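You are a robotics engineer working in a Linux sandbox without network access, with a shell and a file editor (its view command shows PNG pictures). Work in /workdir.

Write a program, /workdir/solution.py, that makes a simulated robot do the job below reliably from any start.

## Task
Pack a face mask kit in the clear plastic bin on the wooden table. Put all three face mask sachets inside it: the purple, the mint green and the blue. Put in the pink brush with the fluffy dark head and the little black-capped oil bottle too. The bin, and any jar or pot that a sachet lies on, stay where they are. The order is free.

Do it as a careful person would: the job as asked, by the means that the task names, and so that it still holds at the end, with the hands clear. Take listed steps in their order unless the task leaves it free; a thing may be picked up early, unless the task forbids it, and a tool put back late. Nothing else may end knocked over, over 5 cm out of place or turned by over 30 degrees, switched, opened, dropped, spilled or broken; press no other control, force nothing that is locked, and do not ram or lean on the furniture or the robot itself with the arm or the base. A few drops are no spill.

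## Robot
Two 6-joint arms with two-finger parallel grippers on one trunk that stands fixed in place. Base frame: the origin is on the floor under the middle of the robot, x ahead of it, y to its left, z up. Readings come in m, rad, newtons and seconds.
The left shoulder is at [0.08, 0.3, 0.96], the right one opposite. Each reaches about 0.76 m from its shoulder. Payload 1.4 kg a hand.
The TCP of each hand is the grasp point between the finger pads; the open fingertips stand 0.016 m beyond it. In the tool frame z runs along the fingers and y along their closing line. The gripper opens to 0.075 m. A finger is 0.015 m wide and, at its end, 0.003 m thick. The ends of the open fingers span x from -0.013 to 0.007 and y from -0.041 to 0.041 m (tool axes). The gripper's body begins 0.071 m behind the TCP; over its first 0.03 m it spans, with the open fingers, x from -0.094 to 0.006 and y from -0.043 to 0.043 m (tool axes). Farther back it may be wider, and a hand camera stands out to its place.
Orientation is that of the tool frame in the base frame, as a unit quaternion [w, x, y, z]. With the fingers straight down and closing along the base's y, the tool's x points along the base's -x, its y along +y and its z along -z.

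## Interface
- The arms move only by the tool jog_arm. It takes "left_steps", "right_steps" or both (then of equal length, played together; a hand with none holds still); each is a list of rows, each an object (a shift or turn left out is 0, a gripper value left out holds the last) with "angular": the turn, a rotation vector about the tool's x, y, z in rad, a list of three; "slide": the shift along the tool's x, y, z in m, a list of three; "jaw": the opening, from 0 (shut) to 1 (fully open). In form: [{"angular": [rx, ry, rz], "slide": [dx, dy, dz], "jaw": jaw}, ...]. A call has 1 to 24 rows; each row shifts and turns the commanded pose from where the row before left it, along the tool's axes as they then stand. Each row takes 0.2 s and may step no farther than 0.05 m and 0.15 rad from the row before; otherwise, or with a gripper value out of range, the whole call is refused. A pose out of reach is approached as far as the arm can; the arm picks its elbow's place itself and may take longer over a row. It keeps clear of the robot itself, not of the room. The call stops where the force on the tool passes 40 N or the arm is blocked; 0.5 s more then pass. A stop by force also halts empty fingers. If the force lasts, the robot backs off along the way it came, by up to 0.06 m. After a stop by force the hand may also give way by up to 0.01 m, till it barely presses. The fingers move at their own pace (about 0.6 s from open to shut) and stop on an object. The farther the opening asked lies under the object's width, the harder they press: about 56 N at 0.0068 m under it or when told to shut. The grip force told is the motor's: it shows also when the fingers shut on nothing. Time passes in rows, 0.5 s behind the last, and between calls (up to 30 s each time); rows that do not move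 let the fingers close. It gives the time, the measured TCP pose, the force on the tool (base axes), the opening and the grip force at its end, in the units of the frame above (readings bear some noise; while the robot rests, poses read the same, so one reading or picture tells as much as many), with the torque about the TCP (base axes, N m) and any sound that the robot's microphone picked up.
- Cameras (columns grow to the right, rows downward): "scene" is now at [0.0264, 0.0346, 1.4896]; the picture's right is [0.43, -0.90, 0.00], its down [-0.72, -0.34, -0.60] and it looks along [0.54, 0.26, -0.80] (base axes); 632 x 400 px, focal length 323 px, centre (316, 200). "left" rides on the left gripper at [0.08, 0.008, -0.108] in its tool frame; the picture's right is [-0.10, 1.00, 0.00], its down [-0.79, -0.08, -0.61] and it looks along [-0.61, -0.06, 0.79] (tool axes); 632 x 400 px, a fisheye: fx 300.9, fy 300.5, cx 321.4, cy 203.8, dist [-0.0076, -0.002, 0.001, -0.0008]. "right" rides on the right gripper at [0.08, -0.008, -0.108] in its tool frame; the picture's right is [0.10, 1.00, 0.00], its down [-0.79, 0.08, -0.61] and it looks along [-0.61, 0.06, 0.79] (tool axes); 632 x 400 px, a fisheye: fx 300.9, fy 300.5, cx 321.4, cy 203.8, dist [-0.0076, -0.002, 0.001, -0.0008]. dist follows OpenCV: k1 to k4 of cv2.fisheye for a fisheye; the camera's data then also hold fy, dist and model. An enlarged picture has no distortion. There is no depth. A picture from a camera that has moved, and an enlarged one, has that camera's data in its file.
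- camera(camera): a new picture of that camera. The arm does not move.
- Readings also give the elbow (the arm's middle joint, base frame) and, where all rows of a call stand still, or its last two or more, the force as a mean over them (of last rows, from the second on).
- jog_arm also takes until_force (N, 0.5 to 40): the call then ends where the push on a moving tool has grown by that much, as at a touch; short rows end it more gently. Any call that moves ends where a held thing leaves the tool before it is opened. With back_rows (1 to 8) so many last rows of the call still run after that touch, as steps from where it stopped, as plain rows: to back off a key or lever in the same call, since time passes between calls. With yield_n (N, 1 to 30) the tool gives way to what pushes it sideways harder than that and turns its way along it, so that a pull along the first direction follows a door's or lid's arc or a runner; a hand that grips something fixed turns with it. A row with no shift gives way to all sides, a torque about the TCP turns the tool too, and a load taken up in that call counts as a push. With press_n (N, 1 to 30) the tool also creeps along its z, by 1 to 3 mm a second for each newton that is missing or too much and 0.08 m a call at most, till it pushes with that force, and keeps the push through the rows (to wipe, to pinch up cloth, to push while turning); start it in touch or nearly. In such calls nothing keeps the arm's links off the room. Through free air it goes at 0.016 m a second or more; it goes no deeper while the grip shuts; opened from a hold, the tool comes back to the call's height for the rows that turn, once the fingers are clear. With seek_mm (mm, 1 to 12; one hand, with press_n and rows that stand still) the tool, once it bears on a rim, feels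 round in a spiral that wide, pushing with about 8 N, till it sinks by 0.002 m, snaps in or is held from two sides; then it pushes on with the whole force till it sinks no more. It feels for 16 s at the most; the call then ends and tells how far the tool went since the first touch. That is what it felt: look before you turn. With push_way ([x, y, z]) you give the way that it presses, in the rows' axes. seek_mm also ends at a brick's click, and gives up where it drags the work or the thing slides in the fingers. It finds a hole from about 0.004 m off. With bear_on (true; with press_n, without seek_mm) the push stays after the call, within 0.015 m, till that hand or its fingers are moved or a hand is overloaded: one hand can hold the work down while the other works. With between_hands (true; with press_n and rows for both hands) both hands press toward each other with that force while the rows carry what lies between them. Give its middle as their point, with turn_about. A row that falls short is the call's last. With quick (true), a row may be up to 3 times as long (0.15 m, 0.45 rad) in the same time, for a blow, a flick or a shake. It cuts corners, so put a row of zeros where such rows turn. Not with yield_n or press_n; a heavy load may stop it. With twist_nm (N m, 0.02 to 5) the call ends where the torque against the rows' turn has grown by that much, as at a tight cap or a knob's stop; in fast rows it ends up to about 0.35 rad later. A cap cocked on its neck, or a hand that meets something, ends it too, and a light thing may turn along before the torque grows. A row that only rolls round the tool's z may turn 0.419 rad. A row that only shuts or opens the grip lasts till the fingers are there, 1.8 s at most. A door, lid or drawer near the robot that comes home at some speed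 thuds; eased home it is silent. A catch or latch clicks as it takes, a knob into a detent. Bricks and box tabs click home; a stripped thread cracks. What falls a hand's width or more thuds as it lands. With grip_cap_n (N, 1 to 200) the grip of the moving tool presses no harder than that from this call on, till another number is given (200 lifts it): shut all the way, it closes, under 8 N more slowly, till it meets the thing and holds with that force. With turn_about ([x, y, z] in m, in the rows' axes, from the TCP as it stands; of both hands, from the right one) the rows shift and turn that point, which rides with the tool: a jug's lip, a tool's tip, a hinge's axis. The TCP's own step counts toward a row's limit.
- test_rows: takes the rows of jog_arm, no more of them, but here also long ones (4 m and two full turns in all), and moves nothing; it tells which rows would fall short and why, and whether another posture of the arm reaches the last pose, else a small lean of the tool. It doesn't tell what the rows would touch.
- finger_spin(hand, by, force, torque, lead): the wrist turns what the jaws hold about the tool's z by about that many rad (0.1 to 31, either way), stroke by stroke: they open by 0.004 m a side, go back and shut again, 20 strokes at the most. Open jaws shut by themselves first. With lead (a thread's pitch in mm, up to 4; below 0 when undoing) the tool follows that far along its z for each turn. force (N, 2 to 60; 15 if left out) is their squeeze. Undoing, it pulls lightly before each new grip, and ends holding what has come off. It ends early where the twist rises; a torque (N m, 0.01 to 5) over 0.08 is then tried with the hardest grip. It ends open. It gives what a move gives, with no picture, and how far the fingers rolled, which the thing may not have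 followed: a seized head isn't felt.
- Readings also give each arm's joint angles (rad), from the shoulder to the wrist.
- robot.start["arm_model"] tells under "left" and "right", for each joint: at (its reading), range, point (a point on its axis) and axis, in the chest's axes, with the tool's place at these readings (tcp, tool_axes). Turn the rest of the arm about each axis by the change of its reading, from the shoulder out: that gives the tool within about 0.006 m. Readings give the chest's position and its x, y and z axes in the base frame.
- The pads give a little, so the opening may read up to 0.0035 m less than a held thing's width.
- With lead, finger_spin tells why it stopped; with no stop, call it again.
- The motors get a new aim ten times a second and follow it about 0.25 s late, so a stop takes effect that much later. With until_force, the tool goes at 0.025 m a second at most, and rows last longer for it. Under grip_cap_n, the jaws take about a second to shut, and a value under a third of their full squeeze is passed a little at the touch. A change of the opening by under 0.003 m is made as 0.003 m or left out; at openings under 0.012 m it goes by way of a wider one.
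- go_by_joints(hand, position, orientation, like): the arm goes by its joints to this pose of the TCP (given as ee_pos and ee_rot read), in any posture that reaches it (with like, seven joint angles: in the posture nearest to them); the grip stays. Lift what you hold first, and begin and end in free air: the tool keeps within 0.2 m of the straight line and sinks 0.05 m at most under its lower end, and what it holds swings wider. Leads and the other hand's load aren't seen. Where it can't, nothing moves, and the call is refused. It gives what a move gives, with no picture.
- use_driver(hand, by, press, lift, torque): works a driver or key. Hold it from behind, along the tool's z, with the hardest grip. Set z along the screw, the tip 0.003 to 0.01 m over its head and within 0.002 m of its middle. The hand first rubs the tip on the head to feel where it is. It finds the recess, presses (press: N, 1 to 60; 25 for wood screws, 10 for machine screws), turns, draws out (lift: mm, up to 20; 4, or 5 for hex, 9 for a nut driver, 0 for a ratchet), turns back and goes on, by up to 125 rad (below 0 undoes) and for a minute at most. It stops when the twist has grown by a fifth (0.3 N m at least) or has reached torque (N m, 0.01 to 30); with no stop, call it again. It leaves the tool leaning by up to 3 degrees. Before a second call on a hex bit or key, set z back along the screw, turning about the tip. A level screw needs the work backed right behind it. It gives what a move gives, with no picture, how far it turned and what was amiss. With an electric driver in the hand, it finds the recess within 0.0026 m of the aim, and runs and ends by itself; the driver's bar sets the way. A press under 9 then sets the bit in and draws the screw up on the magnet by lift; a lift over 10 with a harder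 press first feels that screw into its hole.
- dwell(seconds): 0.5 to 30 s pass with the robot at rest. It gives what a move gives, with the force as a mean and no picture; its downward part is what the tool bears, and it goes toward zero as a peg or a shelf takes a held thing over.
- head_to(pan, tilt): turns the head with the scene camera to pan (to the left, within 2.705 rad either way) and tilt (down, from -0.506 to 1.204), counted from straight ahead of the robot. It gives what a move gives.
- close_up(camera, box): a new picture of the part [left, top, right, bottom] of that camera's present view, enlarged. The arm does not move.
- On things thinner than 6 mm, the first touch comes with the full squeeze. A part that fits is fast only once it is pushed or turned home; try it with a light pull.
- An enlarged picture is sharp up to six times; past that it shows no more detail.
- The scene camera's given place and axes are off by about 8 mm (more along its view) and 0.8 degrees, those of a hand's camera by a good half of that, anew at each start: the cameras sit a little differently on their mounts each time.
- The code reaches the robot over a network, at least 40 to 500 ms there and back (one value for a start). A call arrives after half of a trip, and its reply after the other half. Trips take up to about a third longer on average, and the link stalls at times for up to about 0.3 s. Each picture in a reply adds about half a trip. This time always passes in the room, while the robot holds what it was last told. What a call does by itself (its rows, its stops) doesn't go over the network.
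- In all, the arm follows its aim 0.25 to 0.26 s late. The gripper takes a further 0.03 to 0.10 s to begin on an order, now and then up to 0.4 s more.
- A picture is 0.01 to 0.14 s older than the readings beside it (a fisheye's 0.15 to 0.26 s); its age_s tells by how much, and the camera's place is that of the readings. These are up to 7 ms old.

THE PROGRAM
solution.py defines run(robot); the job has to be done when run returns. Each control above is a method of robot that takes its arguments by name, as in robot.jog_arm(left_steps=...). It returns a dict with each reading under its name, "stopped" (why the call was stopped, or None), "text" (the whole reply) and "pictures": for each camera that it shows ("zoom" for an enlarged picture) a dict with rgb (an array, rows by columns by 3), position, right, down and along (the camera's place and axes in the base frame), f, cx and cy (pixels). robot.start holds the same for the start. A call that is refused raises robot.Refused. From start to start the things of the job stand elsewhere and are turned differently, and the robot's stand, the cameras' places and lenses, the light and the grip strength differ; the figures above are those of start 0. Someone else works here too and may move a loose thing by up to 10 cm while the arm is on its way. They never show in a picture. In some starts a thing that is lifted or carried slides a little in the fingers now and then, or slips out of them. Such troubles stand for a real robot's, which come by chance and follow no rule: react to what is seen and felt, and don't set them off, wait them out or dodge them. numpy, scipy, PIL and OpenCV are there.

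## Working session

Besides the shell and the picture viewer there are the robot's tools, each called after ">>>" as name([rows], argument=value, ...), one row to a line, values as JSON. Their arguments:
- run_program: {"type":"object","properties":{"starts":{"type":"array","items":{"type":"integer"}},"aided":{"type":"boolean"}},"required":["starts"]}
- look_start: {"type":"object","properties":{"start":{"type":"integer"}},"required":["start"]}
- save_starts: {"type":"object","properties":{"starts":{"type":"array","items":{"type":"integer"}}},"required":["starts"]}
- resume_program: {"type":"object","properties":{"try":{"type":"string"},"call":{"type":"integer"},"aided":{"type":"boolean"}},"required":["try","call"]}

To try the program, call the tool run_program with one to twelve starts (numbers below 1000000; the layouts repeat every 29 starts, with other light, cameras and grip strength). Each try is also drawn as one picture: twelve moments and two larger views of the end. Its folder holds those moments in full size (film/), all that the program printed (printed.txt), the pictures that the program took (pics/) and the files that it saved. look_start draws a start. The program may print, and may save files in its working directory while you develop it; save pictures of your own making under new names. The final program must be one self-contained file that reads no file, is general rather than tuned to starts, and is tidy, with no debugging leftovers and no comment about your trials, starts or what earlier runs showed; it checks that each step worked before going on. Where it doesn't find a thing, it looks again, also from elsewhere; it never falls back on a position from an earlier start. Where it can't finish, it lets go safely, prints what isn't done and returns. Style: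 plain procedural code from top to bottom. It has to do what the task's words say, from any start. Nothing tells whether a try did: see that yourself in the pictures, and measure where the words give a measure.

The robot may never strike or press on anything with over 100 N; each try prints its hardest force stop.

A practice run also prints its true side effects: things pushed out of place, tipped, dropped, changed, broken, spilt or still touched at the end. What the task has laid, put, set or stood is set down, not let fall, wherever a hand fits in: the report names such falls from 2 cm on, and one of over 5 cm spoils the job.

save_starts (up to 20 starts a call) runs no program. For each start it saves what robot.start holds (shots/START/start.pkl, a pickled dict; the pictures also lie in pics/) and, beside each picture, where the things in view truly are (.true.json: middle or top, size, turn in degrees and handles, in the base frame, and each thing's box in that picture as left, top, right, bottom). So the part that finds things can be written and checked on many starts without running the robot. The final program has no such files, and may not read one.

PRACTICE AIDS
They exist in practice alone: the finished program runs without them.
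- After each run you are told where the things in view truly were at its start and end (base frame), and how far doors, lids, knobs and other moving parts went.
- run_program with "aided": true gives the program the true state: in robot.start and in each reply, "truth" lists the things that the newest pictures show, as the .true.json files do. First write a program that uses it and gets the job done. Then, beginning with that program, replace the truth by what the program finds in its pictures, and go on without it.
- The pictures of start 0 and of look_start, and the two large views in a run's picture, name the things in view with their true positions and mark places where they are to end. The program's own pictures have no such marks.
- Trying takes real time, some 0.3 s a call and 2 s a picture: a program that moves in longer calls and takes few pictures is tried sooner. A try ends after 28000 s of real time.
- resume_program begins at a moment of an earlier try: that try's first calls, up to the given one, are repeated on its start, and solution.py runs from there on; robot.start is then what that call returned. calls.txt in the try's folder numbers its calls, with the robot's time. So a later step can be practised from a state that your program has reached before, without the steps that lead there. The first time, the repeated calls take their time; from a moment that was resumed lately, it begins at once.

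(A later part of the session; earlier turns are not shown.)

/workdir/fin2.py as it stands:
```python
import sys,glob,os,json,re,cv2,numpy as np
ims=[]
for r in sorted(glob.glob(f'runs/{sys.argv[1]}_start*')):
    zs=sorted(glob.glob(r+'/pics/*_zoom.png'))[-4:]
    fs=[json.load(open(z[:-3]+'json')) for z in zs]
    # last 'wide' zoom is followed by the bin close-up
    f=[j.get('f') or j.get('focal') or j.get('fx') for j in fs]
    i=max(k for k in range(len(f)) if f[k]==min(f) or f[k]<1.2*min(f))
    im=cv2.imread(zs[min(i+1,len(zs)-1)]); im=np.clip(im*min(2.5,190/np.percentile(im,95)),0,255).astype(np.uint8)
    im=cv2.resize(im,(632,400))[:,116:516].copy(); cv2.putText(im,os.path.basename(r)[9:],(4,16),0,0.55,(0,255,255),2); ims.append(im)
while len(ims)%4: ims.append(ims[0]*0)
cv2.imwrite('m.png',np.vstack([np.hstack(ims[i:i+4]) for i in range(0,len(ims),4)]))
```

>>> run_program(starts=[9396,9397,9401,9403,9405,9407,9408,9411,9415,9416,9422,9423])

```text
start 9396: the program ran to its end; ended at 374 s after 202 calls; force stops 0; side effects: none; picture: runs/040_start9396/film.png
truly, at the start (base frame, m): face mask sachet middle [0.61, -0.019, 0.855], turned -90.0 degrees; clear organiser bin middle [0.47, 0.169, 0.837], turned -68.0 degrees; face mask sachet middle [0.71, 0.391, 0.897], turned -90.0 degrees; face mask sachet middle [0.53, 0.441, 0.855], turned -90.0 degrees; makeup brush middle [0.394, 0.561, 0.816], turned 80.0 degrees; oil dropper bottle middle [0.42, 0.011, 0.84], turned -90.0 degrees; face cream jar middle [0.53, 0.441, 0.825], turned -90.0 degrees; lid middle [0.42, 0.011, 0.874], turned -90.0 degrees; cotton bud pot middle [0.71, 0.391, 0.847], turned -90.0 degrees; clay mask jar middle [0.61, -0.019, 0.825], turned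 -90.0 degrees
truly, at the end (base frame, m): face mask sachet middle [0.481, 0.173, 0.816]; clear organiser bin middle [0.47, 0.169, 0.837], turned -68.0 degrees; face mask sachet middle [0.479, 0.172, 0.806]; makeup brush middle [0.465, 0.168, 0.836], turned 53.0 degrees; oil dropper bottle middle [0.379, 0.178, 0.845], turned -88.0 degrees
truly, parts that move: dial turns from 0 (shut) to 355 (open) degrees: 0 at the start, 0 to 0 on the way, 0 at the end
The kit is packed.

start 9397: the program ran to its end; ended at 416 s after 211 calls; force stops 0; side effects: none; picture: runs/040_start9397/film.png
truly, at the start (base frame, m): face mask sachet middle [0.61, -0.039, 0.855], turned -90.0 degrees; clear organiser bin middle [0.627, 0.15, 0.837], turned -3.0 degrees; face mask sachet middle [0.71, 0.371, 0.897], turned -90.0 degrees; face mask sachet middle [0.53, 0.421, 0.855], turned -90.0 degrees; makeup brush middle [0.408, 0.496, 0.816], turned -60.0 degrees; oil dropper bottle middle [0.42, -0.009, 0.84], turned -90.0 degrees; lid middle [0.53, 0.421, 0.848], turned -90.0 degrees; face cream jar middle [0.53, 0.421, 0.825], turned -90.0 degrees; lid middle [0.42, -0.009, 0.874], turned -90.0 degrees; cotton bud pot middle [0.71, 0.371, 0.847], turned -90.0 degrees; clay mask jar middle [0.61, -0.039, 0.825], turned -90.0 degrees
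truly, at the end (base frame, m): face mask sachet middle [0.626, 0.139, 0.817]; clear organiser bin middle [0.627, 0.15, 0.837], turned -3.0 degrees; face mask sachet middle [0.626, 0.139, 0.813]; face mask sachet middle [0.626, 0.14, 0.806]; makeup brush middle [0.625, 0.126, 0.822], turned 132.0 degrees; oil dropper bottle middle [0.675, 0.229, 0.844], turned -107.0 degrees
The kit is packed.

start 9401: the program ran to its end; ended at 418 s after 211 calls; force stops 0; side effects: none; picture: runs/040_start9401/film.png
truly, at the start (base frame, m): face mask sachet middle [0.61, -0.038, 0.855], turned -90.0 degrees; clear organiser bin middle [0.538, 0.151, 0.837], turned 56.0 degrees; face mask sachet middle [0.71, 0.372, 0.897], turned -90.0 degrees; face mask sachet middle [0.53, 0.422, 0.855], turned -90.0 degrees; makeup brush middle [0.44, 0.304, 0.816], turned 180.0 degrees; oil dropper bottle middle [0.42, -0.008, 0.84], turned -90.0 degrees; lid middle [0.53, 0.422, 0.848], turned -90.0 degrees; face cream jar middle [0.53, 0.422, 0.825], turned -90.0 degrees; lid middle [0.42, -0.008, 0.874], turned -90.0 degrees; cotton bud pot middle [0.71, 0.372, 0.847], turned -90.0 degrees; clay mask jar middle [0.61, -0.038, 0.825], turned -90.0 degrees
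truly, at the end (base frame, m): face mask sachet middle [0.546, 0.148, 0.816]; clear organiser bin middle [0.538, 0.151, 0.837], turned 56.0 degrees; face mask sachet middle [0.547, 0.145, 0.811]; face mask sachet middle [0.546, 0.146, 0.806]; makeup brush middle [0.543, 0.144, 0.828], turned -173.0 degrees; oil dropper bottle middle [0.495, 0.232, 0.845], turned -140.0 degrees
The kit is packed.

start 9403: the program ran to its end; ended at 420 s after 203 calls; force stops 0; side effects: none; picture: runs/040_start9403/film.png
truly, at the start (base frame, m): face mask sachet middle [0.56, -0.033, 0.855], turned -90.0 degrees; clear organiser bin middle [0.385, 0.154, 0.837], turned -75.0 degrees; face mask sachet middle [0.66, 0.377, 0.897], turned -90.0 degrees; face mask sachet middle [0.48, 0.427, 0.855], turned -90.0 degrees; makeup brush middle [0.362, 0.464, 0.816], turned -85.0 degrees; oil dropper bottle middle [0.37, -0.003, 0.84], turned -90.0 degrees; cotton bud pot middle [0.66, 0.377, 0.847], turned -90.0 degrees; lid middle [0.37, -0.003, 0.874], turned -90.0 degrees; clay mask jar middle [0.56, -0.033, 0.825], turned -90.0 degrees
truly, at the end (base frame, m): face mask sachet middle [0.396, 0.157, 0.816]; clear organiser bin middle [0.385, 0.154, 0.837], turned -75.0 degrees; face mask sachet middle [0.395, 0.157, 0.812]; face mask sachet middle [0.394, 0.156, 0.806]; makeup brush middle [0.409, 0.155, 0.825], turned -126.0 degrees; oil dropper bottle middle [0.295, 0.175, 0.844], turned -17.0 degrees; lid middle [0.48, 0.427, 0.848], turned -90.0 degrees; face cream jar middle [0.48, 0.427, 0.825], turned -90.0 degrees
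The kit is packed.

start 9405: the program ran to its end; ended at 414 s after 219 calls; force stops 0; side effects: none; picture: runs/040_start9405/film.png
truly, at the start (base frame, m): face mask sachet middle [0.61, 0.008, 0.855], turned -90.0 degrees; clear organiser bin middle [0.596, 0.214, 0.837], turned -115.0 degrees; face mask sachet middle [0.71, 0.418, 0.897], turned -90.0 degrees; face mask sachet middle [0.53, 0.468, 0.855], turned -90.0 degrees; makeup brush middle [0.432, 0.463, 0.816], turned 91.0 degrees; oil dropper bottle middle [0.42, 0.038, 0.84], turned -90.0 degrees; face cream jar middle [0.53, 0.468, 0.825], turned -90.0 degrees; lid middle [0.42, 0.038, 0.874], turned -90.0 degrees; cotton bud pot middle [0.71, 0.418, 0.847], turned -90.0 degrees; clay mask jar middle [0.61, 0.008, 0.825], turned -90.0 degrees
truly, at the end (base frame, m): face mask sachet middle [0.605, 0.212, 0.817]; clear organiser bin middle [0.596, 0.214, 0.837], turned -115.0 degrees; face mask sachet middle [0.605, 0.21, 0.812]; face mask sachet middle [0.605, 0.21, 0.806]; makeup brush middle [0.589, 0.201, 0.836], turned -4.0 degrees; oil dropper bottle middle [0.54, 0.288, 0.845], turned -104.0 degrees
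truly, parts that move: dial turns from 0 (shut) to 355 (open) degrees: 0 at the start, 0 to 0 on the way, 0 at the end
The kit is packed.

start 9407: the program ran to its end; ended at 454 s after 210 calls; force stops 0; side effects: none; picture: runs/040_start9407/film.png
truly, at the start (base frame, m): face mask sachet middle [0.66, -0.018, 0.855], turned -90.0 degrees; clear organiser bin middle [0.469, 0.212, 0.837], turned 176.0 degrees; face mask sachet middle [0.76, 0.392, 0.897], turned -90.0 degrees; face mask sachet middle [0.58, 0.442, 0.855], turned -90.0 degrees; makeup brush middle [0.478, 0.461, 0.816], turned -68.0 degrees; oil dropper bottle middle [0.47, 0.012, 0.84], turned -90.0 degrees; lid middle [0.58, 0.442, 0.848], turned -90.0 degrees; face cream jar middle [0.58, 0.442, 0.825], turned -90.0 degrees; lid middle [0.47, 0.012, 0.874], turned -90.0 degrees; cotton bud pot middle [0.76, 0.392, 0.847], turned -90.0 degrees; clay mask jar middle [0.66, -0.018, 0.825], turned -90.0 degrees
truly, at the end (base frame, m): face mask sachet middle [0.468, 0.202, 0.816]; clear organiser bin middle [0.469, 0.212, 0.837], turned 176.0 degrees; face mask sachet middle [0.468, 0.202, 0.812]; face mask sachet middle [0.47, 0.221, 0.806]; makeup brush middle [0.462, 0.214, 0.834], turned -125.0 degrees; oil dropper bottle middle [0.431, 0.296, 0.847], turned -161.0 degrees
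truly, parts that move: dial turns from 0 (shut) to 355 (open) degrees: 0 at the start, 0 to 0 on the way, 0 at the end
The kit is packed.

start 9408: the program ran to its end; ended at 452 s after 206 calls; force stops 0; side effects: none; picture: runs/040_start9408/film.png
truly, at the start (base frame, m): face mask sachet middle [0.555, -0.23, 0.855], turned -90.0 degrees; clear organiser bin middle [0.503, 0.049, 0.837], turned 0.0 degrees; face mask sachet middle [0.655, 0.18, 0.897], turned -90.0 degrees; face mask sachet middle [0.475, 0.23, 0.855], turned -90.0 degrees; makeup brush middle [0.403, 0.32, 0.816], turned -5.0 degrees; oil dropper bottle middle [0.365, -0.2, 0.84], turned -90.0 degrees; lid middle [0.365, -0.2, 0.874], turned -90.0 degrees; lid middle [0.475, 0.23, 0.848], turned -90.0 degrees; face cream jar middle [0.475, 0.23, 0.825], turned -90.0 degrees; lid middle [0.555, -0.23, 0.848], turned -90.0 degrees; clay mask jar middle [0.555, -0.23, 0.825], turned -90.0 degrees; cotton bud pot middle [0.655, 0.18, 0.848], turned -90.0 degrees
truly, at the end (base frame, m): face mask sachet middle [0.504, 0.059, 0.816]; clear organiser bin middle [0.503, 0.049, 0.837], turned 0.0 degrees; face mask sachet middle [0.505, 0.057, 0.812]; face mask sachet middle [0.502, 0.039, 0.806]; makeup brush middle [0.495, 0.05, 0.835], turned 60.0 degrees; oil dropper bottle middle [0.547, -0.032, 0.847], turned -15.0 degrees; lid middle [0.555, -0.23, 0.848], turned -90.0 degrees; clay mask jar middle [0.555, -0.23, 0.825], turned -90.0 degrees
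The kit is packed.

start 9411: the program ran to its end; ended at 459 s after 214 calls; force stops 0; side effects: none; picture: runs/040_start9411/film.png
truly, at the start (base frame, m): face mask sachet middle [0.61, -0.054, 0.855], turned -90.0 degrees; clear organiser bin middle [0.529, 0.195, 0.837], turned 171.0 degrees; face mask sachet middle [0.71, 0.356, 0.897], turned -90.0 degrees; face mask sachet middle [0.53, 0.406, 0.855], turned -90.0 degrees; makeup brush middle [0.45, 0.526, 0.816], turned -2.0 degrees; oil dropper bottle middle [0.42, -0.024, 0.84], turned -90.0 degrees; face cream jar middle [0.53, 0.406, 0.825], turned -90.0 degrees; lid middle [0.42, -0.024, 0.874], turned -90.0 degrees; cotton bud pot middle [0.71, 0.356, 0.847], turned -90.0 degrees; lid middle [0.61, -0.054, 0.848], turned -90.0 degrees; clay mask jar middle [0.61, -0.054, 0.825], turned -90.0 degrees
truly, at the end (base frame, m): face mask sachet middle [0.528, 0.183, 0.816]; clear organiser bin middle [0.529, 0.195, 0.837], turned 171.0 degrees; face mask sachet middle [0.528, 0.184, 0.812]; face mask sachet middle [0.53, 0.188, 0.806]; makeup brush middle [0.524, 0.194, 0.835], turned 50.0 degrees; oil dropper bottle middle [0.505, 0.281, 0.845], turned -170.0 degrees
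The kit is packed.

start 9415: the program ran to its end; ended at 403 s after 217 calls; force stops 0; side effects: none; picture: runs/040_start9415/film.png
truly, at the start (base frame, m): face mask sachet middle [0.66, -0.281, 0.855], turned -90.0 degrees; clear organiser bin middle [0.576, -0.05, 0.837], turned -109.0 degrees; face mask sachet middle [0.76, 0.129, 0.897], turned -90.0 degrees; face mask sachet middle [0.58, 0.179, 0.855], turned -90.0 degrees; makeup brush middle [0.438, 0.226, 0.816], turned -175.0 degrees; oil dropper bottle middle [0.47, -0.251, 0.84], turned -90.0 degrees; lid middle [0.47, -0.251, 0.874], turned -90.0 degrees; lid middle [0.58, 0.179, 0.848], turned -90.0 degrees; face cream jar middle [0.58, 0.179, 0.825], turned -90.0 degrees; lid middle [0.66, -0.281, 0.848], turned -90.0 degrees; clay mask jar middle [0.66, -0.281, 0.825], turned -90.0 degrees; cotton bud pot middle [0.76, 0.129, 0.847], turned -90.0 degrees
truly, at the end (base frame, m): face mask sachet middle [0.584, -0.054, 0.817]; clear organiser bin middle [0.574, -0.05, 0.837], turned -109.0 degrees; face mask sachet middle [0.584, -0.053, 0.813]; face mask sachet middle [0.583, -0.053, 0.806]; makeup brush middle [0.59, -0.024, 0.826], turned 142.0 degrees; oil dropper bottle middle [0.483, -0.065, 0.844], turned -81.0 degrees; lid middle [0.659, -0.281, 0.848], turned -90.0 degrees; clay mask jar middle [0.659, -0.281, 0.825], turned -90.0 degrees
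brush: the brush is not seen where it was
The kit is packed.

start 9416: the program ran to its end; ended at 374 s after 195 calls; force stops 0; side effects: none; picture: runs/040_start9416/film.png
truly, at the start (base frame, m): face mask sachet middle [0.61, 0.022, 0.855], turned -90.0 degrees; clear organiser bin middle [0.545, 0.23, 0.837], turned -69.0 degrees; face mask sachet middle [0.71, 0.432, 0.897], turned -90.0 degrees; face mask sachet middle [0.53, 0.482, 0.855], turned -90.0 degrees; makeup brush middle [0.383, 0.407, 0.816], turned 147.0 degrees; oil dropper bottle middle [0.42, 0.052, 0.84], turned -90.0 degrees; face cream jar middle [0.53, 0.482, 0.825], turned -90.0 degrees; lid middle [0.42, 0.052, 0.874], turned -90.0 degrees; cotton bud pot middle [0.71, 0.432, 0.847], turned -90.0 degrees; clay mask jar middle [0.61, 0.022, 0.825], turned -90.0 degrees
truly, at the end (base frame, m): face mask sachet middle [0.553, 0.235, 0.816]; clear organiser bin middle [0.545, 0.23, 0.837], turned -69.0 degrees; face mask sachet middle [0.553, 0.235, 0.812]; face mask sachet middle [0.543, 0.229, 0.806]; makeup brush middle [0.566, 0.221, 0.828], turned -130.0 degrees; oil dropper bottle middle [0.453, 0.242, 0.846], turned -89.0 degrees
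truly, parts that move: dial turns from 0 (shut) to 355 (open) degrees: 0 at the start, 0 to 0 on the way, 0 at the end
The kit is packed.

start 9422: the program ran to its end; ended at 381 s after 209 calls; force stops 0; side effects: none; picture: runs/040_start9422/film.png
truly, at the start (base frame, m): face mask sachet middle [0.61, 0.042, 0.855], turned -90.0 degrees; clear organiser bin middle [0.554, 0.319, 0.837], turned -5.0 degrees; face mask sachet middle [0.71, 0.452, 0.897], turned -90.0 degrees; face mask sachet middle [0.53, 0.502, 0.855], turned -90.0 degrees; makeup brush middle [0.414, 0.465, 0.816], turned 84.0 degrees; oil dropper bottle middle [0.42, 0.072, 0.84], turned -90.0 degrees; lid middle [0.42, 0.072, 0.874], turned -90.0 degrees; face cream jar middle [0.53, 0.502, 0.825], turned -90.0 degrees; clay mask jar middle [0.61, 0.042, 0.825], turned -90.0 degrees; cotton bud pot middle [0.71, 0.452, 0.847], turned -90.0 degrees
truly, at the end (base frame, m): face mask sachet middle [0.555, 0.33, 0.816]; clear organiser bin middle [0.554, 0.319, 0.837], turned -4.0 degrees; face mask sachet middle [0.555, 0.33, 0.812]; face mask sachet middle [0.552, 0.31, 0.806]; makeup brush middle [0.568, 0.344, 0.826], turned -62.0 degrees; oil dropper bottle middle [0.505, 0.241, 0.847], turned -32.0 degrees; lid middle [0.53, 0.502, 0.848], turned -90.0 degrees
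truly, parts that move: dial turns from 0 (shut) to 355 (open) degrees: 0 at the start, 0 to 0 on the way, 0 at the end
The kit is packed.

start 9423: the program ran to its end; ended at 449 s after 216 calls; force stops 0; side effects: none; picture: runs/040_start9423/film.png
truly, at the start (base frame, m): face mask sachet middle [0.61, -0.041, 0.855], turned -90.0 degrees; clear organiser bin middle [0.589, 0.153, 0.837], turned 156.0 degrees; face mask sachet middle [0.71, 0.369, 0.897], turned -90.0 degrees; face mask sachet middle [0.53, 0.419, 0.855], turned -90.0 degrees; makeup brush middle [0.381, 0.484, 0.815], turned -155.0 degrees; oil dropper bottle middle [0.42, -0.011, 0.84], turned -90.0 degrees; face cream jar middle [0.53, 0.419, 0.825], turned -90.0 degrees; lid middle [0.42, -0.011, 0.874], turned -90.0 degrees; cotton bud pot middle [0.71, 0.369, 0.847], turned -90.0 degrees; clay mask jar middle [0.61, -0.041, 0.825], turned -90.0 degrees
truly, at the end (base frame, m): face mask sachet middle [0.593, 0.164, 0.816]; clear organiser bin middle [0.589, 0.153, 0.837], turned 156.0 degrees; face mask sachet middle [0.593, 0.163, 0.812]; face mask sachet middle [0.586, 0.144, 0.806]; makeup brush middle [0.585, 0.16, 0.829], turned -153.0 degrees; oil dropper bottle middle [0.598, 0.061, 0.847], turned -130.0 degrees
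The kit is packed.
```

```bash
cd /workdir && python3 fin2.py 040 && python3 - <<'E'
import glob,cv2,numpy as np
def tile(f,l):
    im=cv2.imread(f); im=np.clip(im*min(2.5,190/np.percentile(im,95)),0,255).astype(np.uint8); im=cv2.resize(im,(506,320)); cv2.putText(im,l,(4,16),0,0.55,(0,255,255),2); return im
a=sorted(glob.glob('runs/040_start9396/pics/*_zoom.png'))
b=sorted(f for f in glob.glob('runs/040_start9415/pics/*.png'))
print([f[-12:] for f in a[-20:]])
hp=[f for f in b if f.endswith(('left.png','right.png'))]
print([f[-13:] for f in b[-26:]])
E
tail -52 runs/040_start9415/calls.txt | grep -v jog_arm | tr '\n' ';'
```

```text
['095_zoom.png', '112_zoom.png', '121_zoom.png', '122_zoom.png', '138_zoom.png', '153_zoom.png', '154_zoom.png', '155_zoom.png', '166_zoom.png', '174_zoom.png', '175_zoom.png', '176_zoom.png', '192_zoom.png', '200_zoom.png', '201_zoom.png', '202_zoom.png', '219_zoom.png', '233_zoom.png', '234_zoom.png', '235_zoom.png']
['098_right.png', '/108_zoom.png', '/117_zoom.png', '/118_zoom.png', '123_right.png', '/133_zoom.png', '/153_zoom.png', '/154_zoom.png', '/155_zoom.png', '/159_left.png', '/170_zoom.png', '/179_zoom.png', '/180_zoom.png', '/181_zoom.png', '185_right.png', '/196_zoom.png', '/205_zoom.png', '/206_zoom.png', '/211_left.png', '/215_zoom.png', '/216_zoom.png', '/220_left.png', '/232_zoom.png', '/249_zoom.png', '/250_zoom.png', '/251_zoom.png']
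166 323.1 s close_up;174 339.7 s close_up;175 339.9 s close_up;178 347.1 s dwell;179 347.2 s camera;183 355.3 s close_up;184 355.5 s close_up;187 363.4 s dwell;188 363.5 s camera;199 380.4 s close_up;215 402.0 s close_up;216 402.2 s close_up;217 402.9 s close_up;
```

View /workdir/m.png

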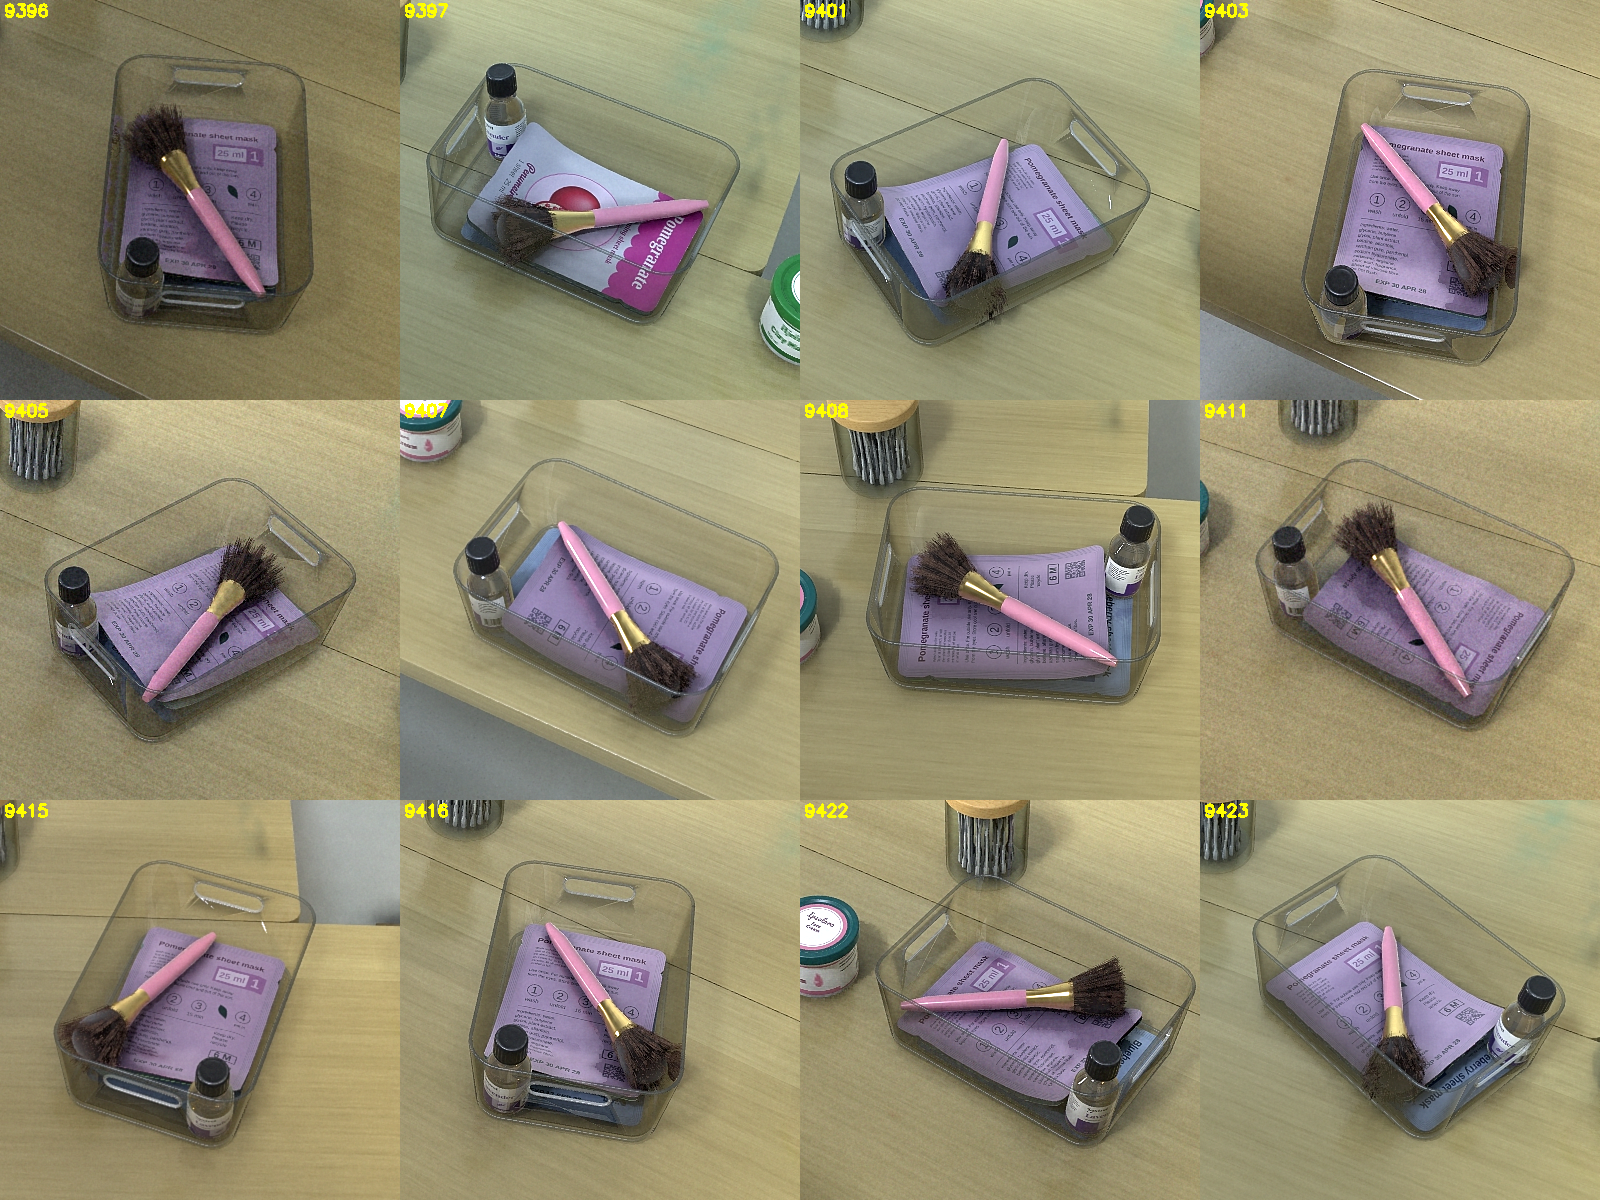

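```bash
cd /workdir && python3 - <<'E'
import glob,cv2,numpy as np
def tile(f):
    im=cv2.imread(f); im=np.clip(im*min(2.5,190/np.percentile(im,95)),0,255).astype(np.uint8); im=cv2.resize(im,(400,253)); cv2.putText(im,f[14:18]+' '+f.split('/')[-1],(4,16),0,0.55,(0,255,255),2); return im
A=[f'runs/040_start9396/pics/{n}_zoom.png' for n in (122,175,201,234)]
B=[f'runs/040_start9415/pics/{n}.png' for n in ('205_zoom','211_left','215_zoom','220_left')]
cv2.imwrite('m.png',np.vstack([np.hstack([tile(f) for f in R]) for R in (A,B)]))
E
```

```text
(no output)
```

View /workdir/m.png

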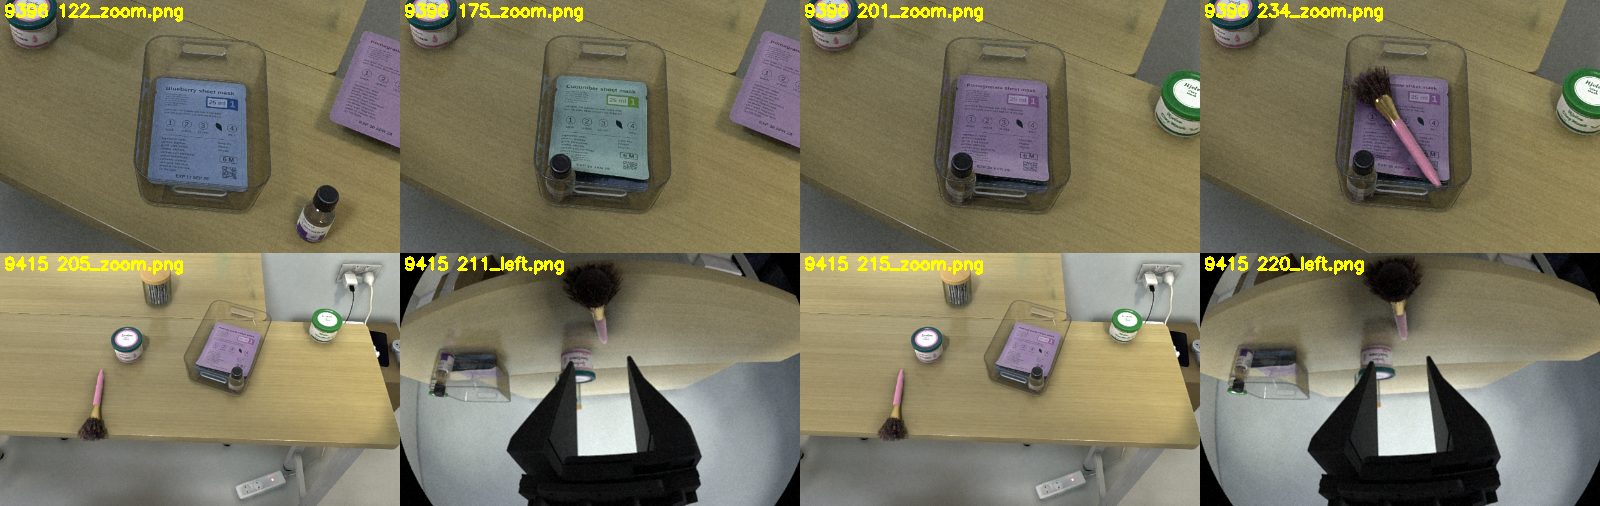

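>>> run_program(starts=[9427,9428,9429,9438,9441,9442,9446,9447,9448,9449,9450,9453])

```text
start 9427: the program ran to its end; ended at 373 s after 207 calls; force stops 0; side effects: none; picture: runs/041_start9427/film.png
truly, at the start (base frame, m): face mask sachet middle [0.56, -0.234, 0.855], turned -90.0 degrees; clear organiser bin middle [0.395, -0.036, 0.837], turned -94.0 degrees; face mask sachet middle [0.66, 0.176, 0.897], turned -90.0 degrees; face mask sachet middle [0.48, 0.226, 0.855], turned -90.0 degrees; makeup brush middle [0.358, 0.131, 0.816], turned -178.0 degrees; oil dropper bottle middle [0.37, -0.204, 0.84], turned -90.0 degrees; lid middle [0.37, -0.204, 0.874], turned -90.0 degrees; lid middle [0.48, 0.226, 0.848], turned -90.0 degrees; face cream jar middle [0.48, 0.226, 0.825], turned -90.0 degrees; lid middle [0.56, -0.234, 0.848], turned -90.0 degrees; clay mask jar middle [0.56, -0.234, 0.825], turned -90.0 degrees; cotton bud pot middle [0.66, 0.176, 0.847], turned -90.0 degrees
truly, at the end (base frame, m): face mask sachet middle [0.404, -0.038, 0.816]; clear organiser bin middle [0.395, -0.036, 0.837], turned -94.0 degrees; face mask sachet middle [0.406, -0.037, 0.812]; face mask sachet middle [0.405, -0.036, 0.806]; makeup brush middle [0.41, -0.03, 0.828], turned 139.0 degrees; oil dropper bottle middle [0.311, -0.074, 0.844], turned -79.0 degrees; lid middle [0.557, -0.234, 0.848], turned -91.0 degrees; clay mask jar middle [0.557, -0.234, 0.825], turned -91.0 degrees; lid middle [0.306, -0.072, 0.878], turned -79.0 degrees
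oil bottle: no way to take it was found
oil bottle: no way to take it was found
The kit is packed.

start 9428: the program ran to its end; ended at 369 s after 204 calls; force stops 0; side effects: none; picture: runs/041_start9428/film.png
truly, at the start (base frame, m): face mask sachet middle [0.66, -0.049, 0.855], turned -90.0 degrees; clear organiser bin middle [0.541, 0.164, 0.837], turned -160.0 degrees; face mask sachet middle [0.76, 0.361, 0.897], turned -90.0 degrees; face mask sachet middle [0.58, 0.411, 0.855], turned -90.0 degrees; makeup brush middle [0.464, 0.383, 0.816], turned 124.0 degrees; oil dropper bottle middle [0.47, -0.019, 0.84], turned -90.0 degrees; lid middle [0.58, 0.411, 0.848], turned -90.0 degrees; face cream jar middle [0.58, 0.411, 0.825], turned -90.0 degrees; lid middle [0.47, -0.019, 0.874], turned -90.0 degrees; clay mask jar middle [0.66, -0.049, 0.825], turned -90.0 degrees; cotton bud pot middle [0.76, 0.361, 0.847], turned -90.0 degrees
truly, at the end (base frame, m): face mask sachet middle [0.545, 0.154, 0.816]; clear organiser bin middle [0.541, 0.164, 0.837], turned -160.0 degrees; face mask sachet middle [0.542, 0.155, 0.812]; face mask sachet middle [0.544, 0.155, 0.806]; makeup brush middle [0.562, 0.153, 0.828], turned 81.0 degrees; oil dropper bottle middle [0.472, 0.225, 0.844], turned -134.0 degrees
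truly, parts that move: dial turns from 0 (shut) to 355 (open) degrees: 0 at the start, 0 to 0 on the way, 0 at the end
The kit is packed.

start 9429: the program ran to its end; ended at 440 s after 223 calls; force stops 0; side effects: none; picture: runs/041_start9429/film.png
truly, at the start (base frame, m): face mask sachet middle [0.562, -0.18, 0.855], turned -90.0 degrees; clear organiser bin middle [0.538, 0.021, 0.837], turned 167.0 degrees; face mask sachet middle [0.662, 0.23, 0.897], turned -90.0 degrees; face mask sachet middle [0.482, 0.28, 0.855], turned -90.0 degrees; makeup brush middle [0.389, 0.259, 0.816], turned 77.0 degrees; oil dropper bottle middle [0.372, -0.15, 0.84], turned -90.0 degrees; lid middle [0.482, 0.28, 0.848], turned -90.0 degrees; face cream jar middle [0.482, 0.28, 0.825], turned -90.0 degrees; lid middle [0.372, -0.15, 0.874], turned -90.0 degrees; lid middle [0.562, -0.18, 0.848], turned -90.0 degrees; clay mask jar middle [0.562, -0.18, 0.825], turned -90.0 degrees; cotton bud pot middle [0.662, 0.23, 0.848], turned -90.0 degrees
truly, at the end (base frame, m): face mask sachet middle [0.551, 0.09, 0.816]; clear organiser bin middle [0.549, 0.079, 0.837], turned 167.0 degrees; face mask sachet middle [0.551, 0.089, 0.812]; face mask sachet middle [0.546, 0.071, 0.806]; makeup brush middle [0.54, 0.082, 0.834], turned 49.0 degrees; oil dropper bottle middle [0.575, -0.01, 0.847], turned -154.0 degrees; lid middle [0.56, -0.18, 0.848], turned -89.0 degrees; clay mask jar middle [0.56, -0.18, 0.825], turned -89.0 degrees
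truly, parts that move: dial turns from 0 (shut) to 355 (open) degrees: 0 at the start, 0 to 0 on the way, 0 at the end
blue sachet: the blue sachet is not seen where it was
The kit is packed.

start 9438: the program ran to its end; ended at 460 s after 207 calls; force stops 0; side effects: none; picture: runs/041_start9438/film.png
truly, at the start (base frame, m): face mask sachet middle [0.61, -0.019, 0.855], turned -90.0 degrees; clear organiser bin middle [0.599, 0.183, 0.837], turned -21.0 degrees; face mask sachet middle [0.71, 0.391, 0.897], turned -90.0 degrees; face mask sachet middle [0.53, 0.441, 0.855], turned -90.0 degrees; makeup brush middle [0.402, 0.369, 0.816], turned -50.0 degrees; oil dropper bottle middle [0.42, 0.011, 0.84], turned -90.0 degrees; face cream jar middle [0.53, 0.441, 0.825], turned -90.0 degrees; lid middle [0.42, 0.011, 0.874], turned -90.0 degrees; cotton bud pot middle [0.71, 0.391, 0.847], turned -90.0 degrees; clay mask jar middle [0.61, -0.019, 0.825], turned -90.0 degrees
truly, at the end (base frame, m): face mask sachet middle [0.603, 0.193, 0.818]; clear organiser bin middle [0.599, 0.183, 0.837], turned -21.0 degrees; face mask sachet middle [0.601, 0.193, 0.814]; face mask sachet middle [0.595, 0.174, 0.806]; makeup brush middle [0.607, 0.176, 0.837], turned 88.0 degrees; oil dropper bottle middle [0.529, 0.123, 0.847], turned -50.0 degrees; dial middle [0.0, -0.62, 0.868], turned to 0.0 degrees (shut 0.0, open 355.0); kitchen timer middle [0.0, -0.62, 0.837], turned -170.0 degrees
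truly, parts that move: dial turns from 0 (shut) to 355 (open) degrees: 0 at the start, 0 to 0 on the way, 0 at the end
The kit is packed.

start 9441: the program ran to its end; ended at 375 s after 211 calls; force stops 0; side effects: none; picture: runs/041_start9441/film.png
truly, at the start (base frame, m): face mask sachet middle [0.61, -0.102, 0.855], turned -90.0 degrees; clear organiser bin middle [0.389, 0.075, 0.837], turned -178.0 degrees; face mask sachet middle [0.71, 0.308, 0.897], turned -90.0 degrees; face mask sachet middle [0.53, 0.358, 0.855], turned -90.0 degrees; makeup brush middle [0.363, 0.333, 0.816], turned -82.0 degrees; oil dropper bottle middle [0.42, -0.072, 0.84], turned -90.0 degrees; lid middle [0.53, 0.358, 0.848], turned -90.0 degrees; face cream jar middle [0.53, 0.358, 0.825], turned -90.0 degrees; lid middle [0.42, -0.072, 0.874], turned -90.0 degrees; lid middle [0.61, -0.102, 0.848], turned -90.0 degrees; clay mask jar middle [0.61, -0.102, 0.825], turned -90.0 degrees; cotton bud pot middle [0.71, 0.308, 0.847], turned -90.0 degrees
truly, at the end (base frame, m): face mask sachet middle [0.389, 0.087, 0.816]; clear organiser bin middle [0.389, 0.075, 0.837], turned -178.0 degrees; face mask sachet middle [0.389, 0.086, 0.812]; face mask sachet middle [0.389, 0.066, 0.806]; makeup brush middle [0.395, 0.1, 0.824], turned -51.0 degrees; oil dropper bottle middle [0.352, -0.006, 0.847], turned -72.0 degrees
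The kit is packed.

start 9442: the program ran to its end; ended at 411 s after 200 calls; force stops 0; side effects: none; picture: runs/041_start9442/film.png
truly, at the start (base frame, m): face mask sachet middle [0.56, -0.15, 0.855], turned -90.0 degrees; clear organiser bin middle [0.361, 0.084, 0.837], turned -85.0 degrees; face mask sachet middle [0.66, 0.26, 0.897], turned -90.0 degrees; face mask sachet middle [0.48, 0.31, 0.855], turned -90.0 degrees; makeup brush middle [0.384, 0.318, 0.816], turned -98.0 degrees; oil dropper bottle middle [0.37, -0.12, 0.84], turned -90.0 degrees; lid middle [0.48, 0.31, 0.848], turned -90.0 degrees; face cream jar middle [0.48, 0.31, 0.825], turned -90.0 degrees; lid middle [0.37, -0.12, 0.874], turned -90.0 degrees; lid middle [0.56, -0.15, 0.848], turned -90.0 degrees; clay mask jar middle [0.56, -0.15, 0.825], turned -90.0 degrees; cotton bud pot middle [0.66, 0.26, 0.847], turned -90.0 degrees
truly, at the end (base frame, m): face mask sachet middle [0.371, 0.085, 0.816]; clear organiser bin middle [0.361, 0.084, 0.837], turned -85.0 degrees; face mask sachet middle [0.371, 0.084, 0.812]; face mask sachet middle [0.37, 0.085, 0.806]; makeup brush middle [0.379, 0.088, 0.827], turned 143.0 degrees; oil dropper bottle middle [0.283, 0.034, 0.844], turned -70.0 degrees; lid middle [0.557, -0.149, 0.848], turned -88.0 degrees; clay mask jar middle [0.557, -0.149, 0.825], turned -88.0 degrees
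The kit is packed.

start 9446: the program ran to its end; ended at 420 s after 200 calls; force stops 0; side effects: none; picture: runs/041_start9446/film.png
truly, at the start (base frame, m): face mask sachet middle [0.61, -0.147, 0.855], turned -90.0 degrees; clear organiser bin middle [0.473, 0.081, 0.837], turned 116.0 degrees; face mask sachet middle [0.71, 0.263, 0.897], turned -90.0 degrees; face mask sachet middle [0.53, 0.313, 0.855], turned -90.0 degrees; makeup brush middle [0.43, 0.381, 0.816], turned -87.0 degrees; oil dropper bottle middle [0.42, -0.117, 0.84], turned -90.0 degrees; lid middle [0.53, 0.313, 0.848], turned -90.0 degrees; face cream jar middle [0.53, 0.313, 0.825], turned -90.0 degrees; lid middle [0.42, -0.117, 0.874], turned -90.0 degrees; lid middle [0.61, -0.147, 0.848], turned -90.0 degrees; clay mask jar middle [0.61, -0.147, 0.825], turned -90.0 degrees; cotton bud pot middle [0.71, 0.263, 0.847], turned -90.0 degrees
truly, at the end (base frame, m): face mask sachet middle [0.482, 0.086, 0.816]; clear organiser bin middle [0.473, 0.081, 0.837], turned 116.0 degrees; face mask sachet middle [0.48, 0.087, 0.812]; face mask sachet middle [0.478, 0.084, 0.806]; makeup brush middle [0.473, 0.081, 0.831], turned 67.0 degrees; oil dropper bottle middle [0.381, 0.084, 0.845], turned -82.0 degrees; lid middle [0.608, -0.147, 0.848], turned -90.0 degrees
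The kit is packed.

start 9447: the program ran to its end; ended at 393 s after 215 calls; force stops 0; side effects: none; picture: runs/041_start9447/film.png
truly, at the start (base frame, m): face mask sachet middle [0.61, -0.014, 0.855], turned -90.0 degrees; clear organiser bin middle [0.53, 0.191, 0.837], turned -71.0 degrees; face mask sachet middle [0.71, 0.396, 0.897], turned -90.0 degrees; face mask sachet middle [0.53, 0.446, 0.855], turned -90.0 degrees; makeup brush middle [0.383, 0.541, 0.816], turned 20.0 degrees; oil dropper bottle middle [0.42, 0.016, 0.84], turned -90.0 degrees; face cream jar middle [0.53, 0.446, 0.825], turned -90.0 degrees; lid middle [0.42, 0.016, 0.874], turned -90.0 degrees; cotton bud pot middle [0.71, 0.396, 0.847], turned -90.0 degrees; clay mask jar middle [0.61, -0.014, 0.825], turned -90.0 degrees
truly, at the end (base frame, m): face mask sachet middle [0.541, 0.194, 0.816]; clear organiser bin middle [0.53, 0.191, 0.837], turned -71.0 degrees; face mask sachet middle [0.54, 0.195, 0.812]; face mask sachet middle [0.54, 0.194, 0.806]; makeup brush middle [0.529, 0.192, 0.835], turned 48.0 degrees; oil dropper bottle middle [0.439, 0.205, 0.845], turned -88.0 degrees
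truly, parts that move: dial turns from 0 (shut) to 355 (open) degrees: 0 at the start, 0 to 0 on the way, 0 at the end
The kit is packed.

start 9448: the program ran to its end; ended at 429 s after 206 calls; force stops 0; side effects: none; picture: runs/041_start9448/film.png
truly, at the start (base frame, m): face mask sachet middle [0.61, -0.07, 0.855], turned -90.0 degrees; clear organiser bin middle [0.568, 0.155, 0.837], turned -162.0 degrees; face mask sachet middle [0.71, 0.34, 0.897], turned -90.0 degrees; face mask sachet middle [0.53, 0.39, 0.855], turned -90.0 degrees; makeup brush middle [0.357, 0.408, 0.816], turned -100.0 degrees; oil dropper bottle middle [0.42, -0.04, 0.84], turned -90.0 degrees; lid middle [0.53, 0.39, 0.848], turned -90.0 degrees; face cream jar middle [0.53, 0.39, 0.825], turned -90.0 degrees; lid middle [0.42, -0.04, 0.874], turned -90.0 degrees; cotton bud pot middle [0.71, 0.34, 0.847], turned -90.0 degrees; clay mask jar middle [0.61, -0.07, 0.825], turned -90.0 degrees
truly, at the end (base frame, m): face mask sachet middle [0.57, 0.145, 0.818]; clear organiser bin middle [0.568, 0.155, 0.837], turned -162.0 degrees; face mask sachet middle [0.571, 0.145, 0.813]; face mask sachet middle [0.571, 0.146, 0.806]; makeup brush middle [0.571, 0.155, 0.838], turned -101.0 degrees; oil dropper bottle middle [0.504, 0.219, 0.845], turned -143.0 degrees
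truly, parts that move: dial turns from 0 (shut) to 355 (open) degrees: 0 at the start, 0 to 0 on the way, 0 at the end
The kit is packed.

start 9449: the program ran to its end; ended at 440 s after 209 calls; force stops 0; side effects: none; picture: runs/041_start9449/film.png
truly, at the start (base frame, m): face mask sachet middle [0.61, -0.171, 0.855], turned -90.0 degrees; clear organiser bin middle [0.455, 0.053, 0.837], turned 141.0 degrees; face mask sachet middle [0.71, 0.239, 0.897], turned -90.0 degrees; face mask sachet middle [0.53, 0.289, 0.855], turned -90.0 degrees; makeup brush middle [0.391, 0.336, 0.816], turned 19.0 degrees; oil dropper bottle middle [0.42, -0.141, 0.84], turned -90.0 degrees; lid middle [0.53, 0.289, 0.848], turned -90.0 degrees; face cream jar middle [0.53, 0.289, 0.825], turned -90.0 degrees; lid middle [0.42, -0.141, 0.874], turned -90.0 degrees; lid middle [0.61, -0.171, 0.848], turned -90.0 degrees; clay mask jar middle [0.61, -0.171, 0.825], turned -90.0 degrees; cotton bud pot middle [0.71, 0.239, 0.847], turned -90.0 degrees
truly, at the end (base frame, m): face mask sachet middle [0.461, 0.061, 0.816]; clear organiser bin middle [0.455, 0.053, 0.837], turned 141.0 degrees; face mask sachet middle [0.46, 0.061, 0.812]; face mask sachet middle [0.461, 0.06, 0.806]; makeup brush middle [0.469, 0.066, 0.829], turned -89.0 degrees; oil dropper bottle middle [0.37, 0.017, 0.845], turned -54.0 degrees; lid middle [0.606, -0.171, 0.848], turned -91.0 degrees; clay mask jar middle [0.606, -0.171, 0.825], turned -91.0 degrees
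The kit is packed.

start 9450: the program ran to its end; ended at 404 s after 219 calls; force stops 0; side effects: none; picture: runs/041_start9450/film.png
truly, at the start (base frame, m): face mask sachet middle [0.561, -0.23, 0.855], turned -90.0 degrees; clear organiser bin middle [0.554, -0.013, 0.837], turned 23.0 degrees; face mask sachet middle [0.661, 0.18, 0.897], turned -90.0 degrees; face mask sachet middle [0.481, 0.23, 0.855], turned -90.0 degrees; makeup brush middle [0.354, 0.232, 0.816], turned -85.0 degrees; oil dropper bottle middle [0.371, -0.2, 0.84], turned -90.0 degrees; lid middle [0.371, -0.2, 0.874], turned -90.0 degrees; lid middle [0.481, 0.23, 0.848], turned -90.0 degrees; face cream jar middle [0.481, 0.23, 0.825], turned -90.0 degrees; lid middle [0.561, -0.23, 0.848], turned -90.0 degrees; clay mask jar middle [0.561, -0.23, 0.825], turned -90.0 degrees; cotton bud pot middle [0.661, 0.18, 0.848], turned -90.0 degrees
truly, at the end (base frame, m): face mask sachet middle [0.559, -0.023, 0.816]; clear organiser bin middle [0.554, -0.013, 0.837], turned 23.0 degrees; face mask sachet middle [0.559, -0.023, 0.812]; face mask sachet middle [0.557, -0.022, 0.806]; makeup brush middle [0.552, -0.015, 0.837], turned -47.0 degrees; oil dropper bottle middle [0.562, 0.079, 0.844], turned -82.0 degrees; lid middle [0.558, -0.23, 0.848], turned -90.0 degrees; clay mask jar middle [0.558, -0.23, 0.825], turned -90.0 degrees
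The kit is packed.

start 9453: the program ran to its end; ended at 400 s after 196 calls; force stops 0; side effects: none; picture: runs/041_start9453/film.png
truly, at the start (base frame, m): face mask sachet middle [0.61, -0.006, 0.855], turned -90.0 degrees; clear organiser bin middle [0.4, 0.237, 0.837], turned 151.0 degrees; face mask sachet middle [0.71, 0.404, 0.897], turned -90.0 degrees; face mask sachet middle [0.53, 0.454, 0.855], turned -90.0 degrees; makeup brush middle [0.381, 0.592, 0.816], turned 18.0 degrees; oil dropper bottle middle [0.42, 0.024, 0.84], turned -90.0 degrees; face cream jar middle [0.53, 0.454, 0.825], turned -90.0 degrees; lid middle [0.42, 0.024, 0.874], turned -90.0 degrees; cotton bud pot middle [0.71, 0.404, 0.847], turned -90.0 degrees; clay mask jar middle [0.61, -0.006, 0.825], turned -90.0 degrees
truly, at the end (base frame, m): face mask sachet middle [0.395, 0.226, 0.816]; clear organiser bin middle [0.401, 0.236, 0.837], turned 151.0 degrees; face mask sachet middle [0.395, 0.228, 0.811]; face mask sachet middle [0.405, 0.245, 0.806]; makeup brush middle [0.401, 0.223, 0.832], turned 26.0 degrees; oil dropper bottle middle [0.401, 0.329, 0.847], turned -38.0 degrees; lid middle [0.403, 0.332, 0.882], turned -38.0 degrees
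The kit is packed.
```

```bash
cd /workdir && python3 fin2.py 041 && cp m.png m1.png; ls runs/041_start9429/pics/*.png | sed 's/.*\///' | tr '\n' ' '; echo; grep -v jog_arm runs/041_start9429/calls.txt | sed -n 40,70p | tr '\n' ';'
```

```text
000_left.png 000_right.png 000_scene.png 007_scene.png 008_zoom.png 009_zoom.png 010_zoom.png 012_scene.png 013_zoom.png 014_zoom.png 015_zoom.png 017_scene.png 018_zoom.png 019_zoom.png 020_zoom.png 022_scene.png 023_zoom.png 024_zoom.png 028_left.png 032_left.png 036_left.png 040_left.png 044_left.png 049_left.png 053_left.png 057_left.png 064_right.png 067_right.png 071_right.png 075_right.png 079_right.png 084_right.png 088_right.png 091_right.png 095_zoom.png 096_zoom.png 097_zoom.png 103_left.png 106_zoom.png 107_zoom.png 112_left.png 121_zoom.png 131_zoom.png 132_zoom.png 138_left.png 150_zoom.png 171_zoom.png 172_zoom.png 173_zoom.png 179_left.png 188_zoom.png 195_zoom.png 197_zoom.png 198_zoom.png 202_right.png 211_zoom.png 219_zoom.png 220_zoom.png 221_zoom.png 225_left.png 237_zoom.png 256_zoom.png 257_zoom.png 258_zoom.png 
58 98.9 s dwell;59 99.0 s camera;61 104.8 s dwell;62 104.9 s camera;64 110.2 s dwell;65 110.3 s camera;68 120.7 s dwell;69 120.9 s camera;71 125.4 s dwell;72 125.5 s camera;74 130.3 s dwell;75 130.4 s camera;78 140.2 s close_up;79 140.4 s close_up;80 149.0 s close_up;83 163.9 s dwell;84 164.0 s camera;86 168.3 s close_up;87 168.5 s close_up;90 180.9 s dwell;91 181.0 s camera;99 198.0 s close_up;107 214.7 s close_up;108 214.9 s close_up;112 254.0 s dwell;113 254.1 s camera;124 271.8 s close_up;143 296.6 s close_up;144 296.8 s close_up;145 298.4 s close_up;149 313.3 s dwell;
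```

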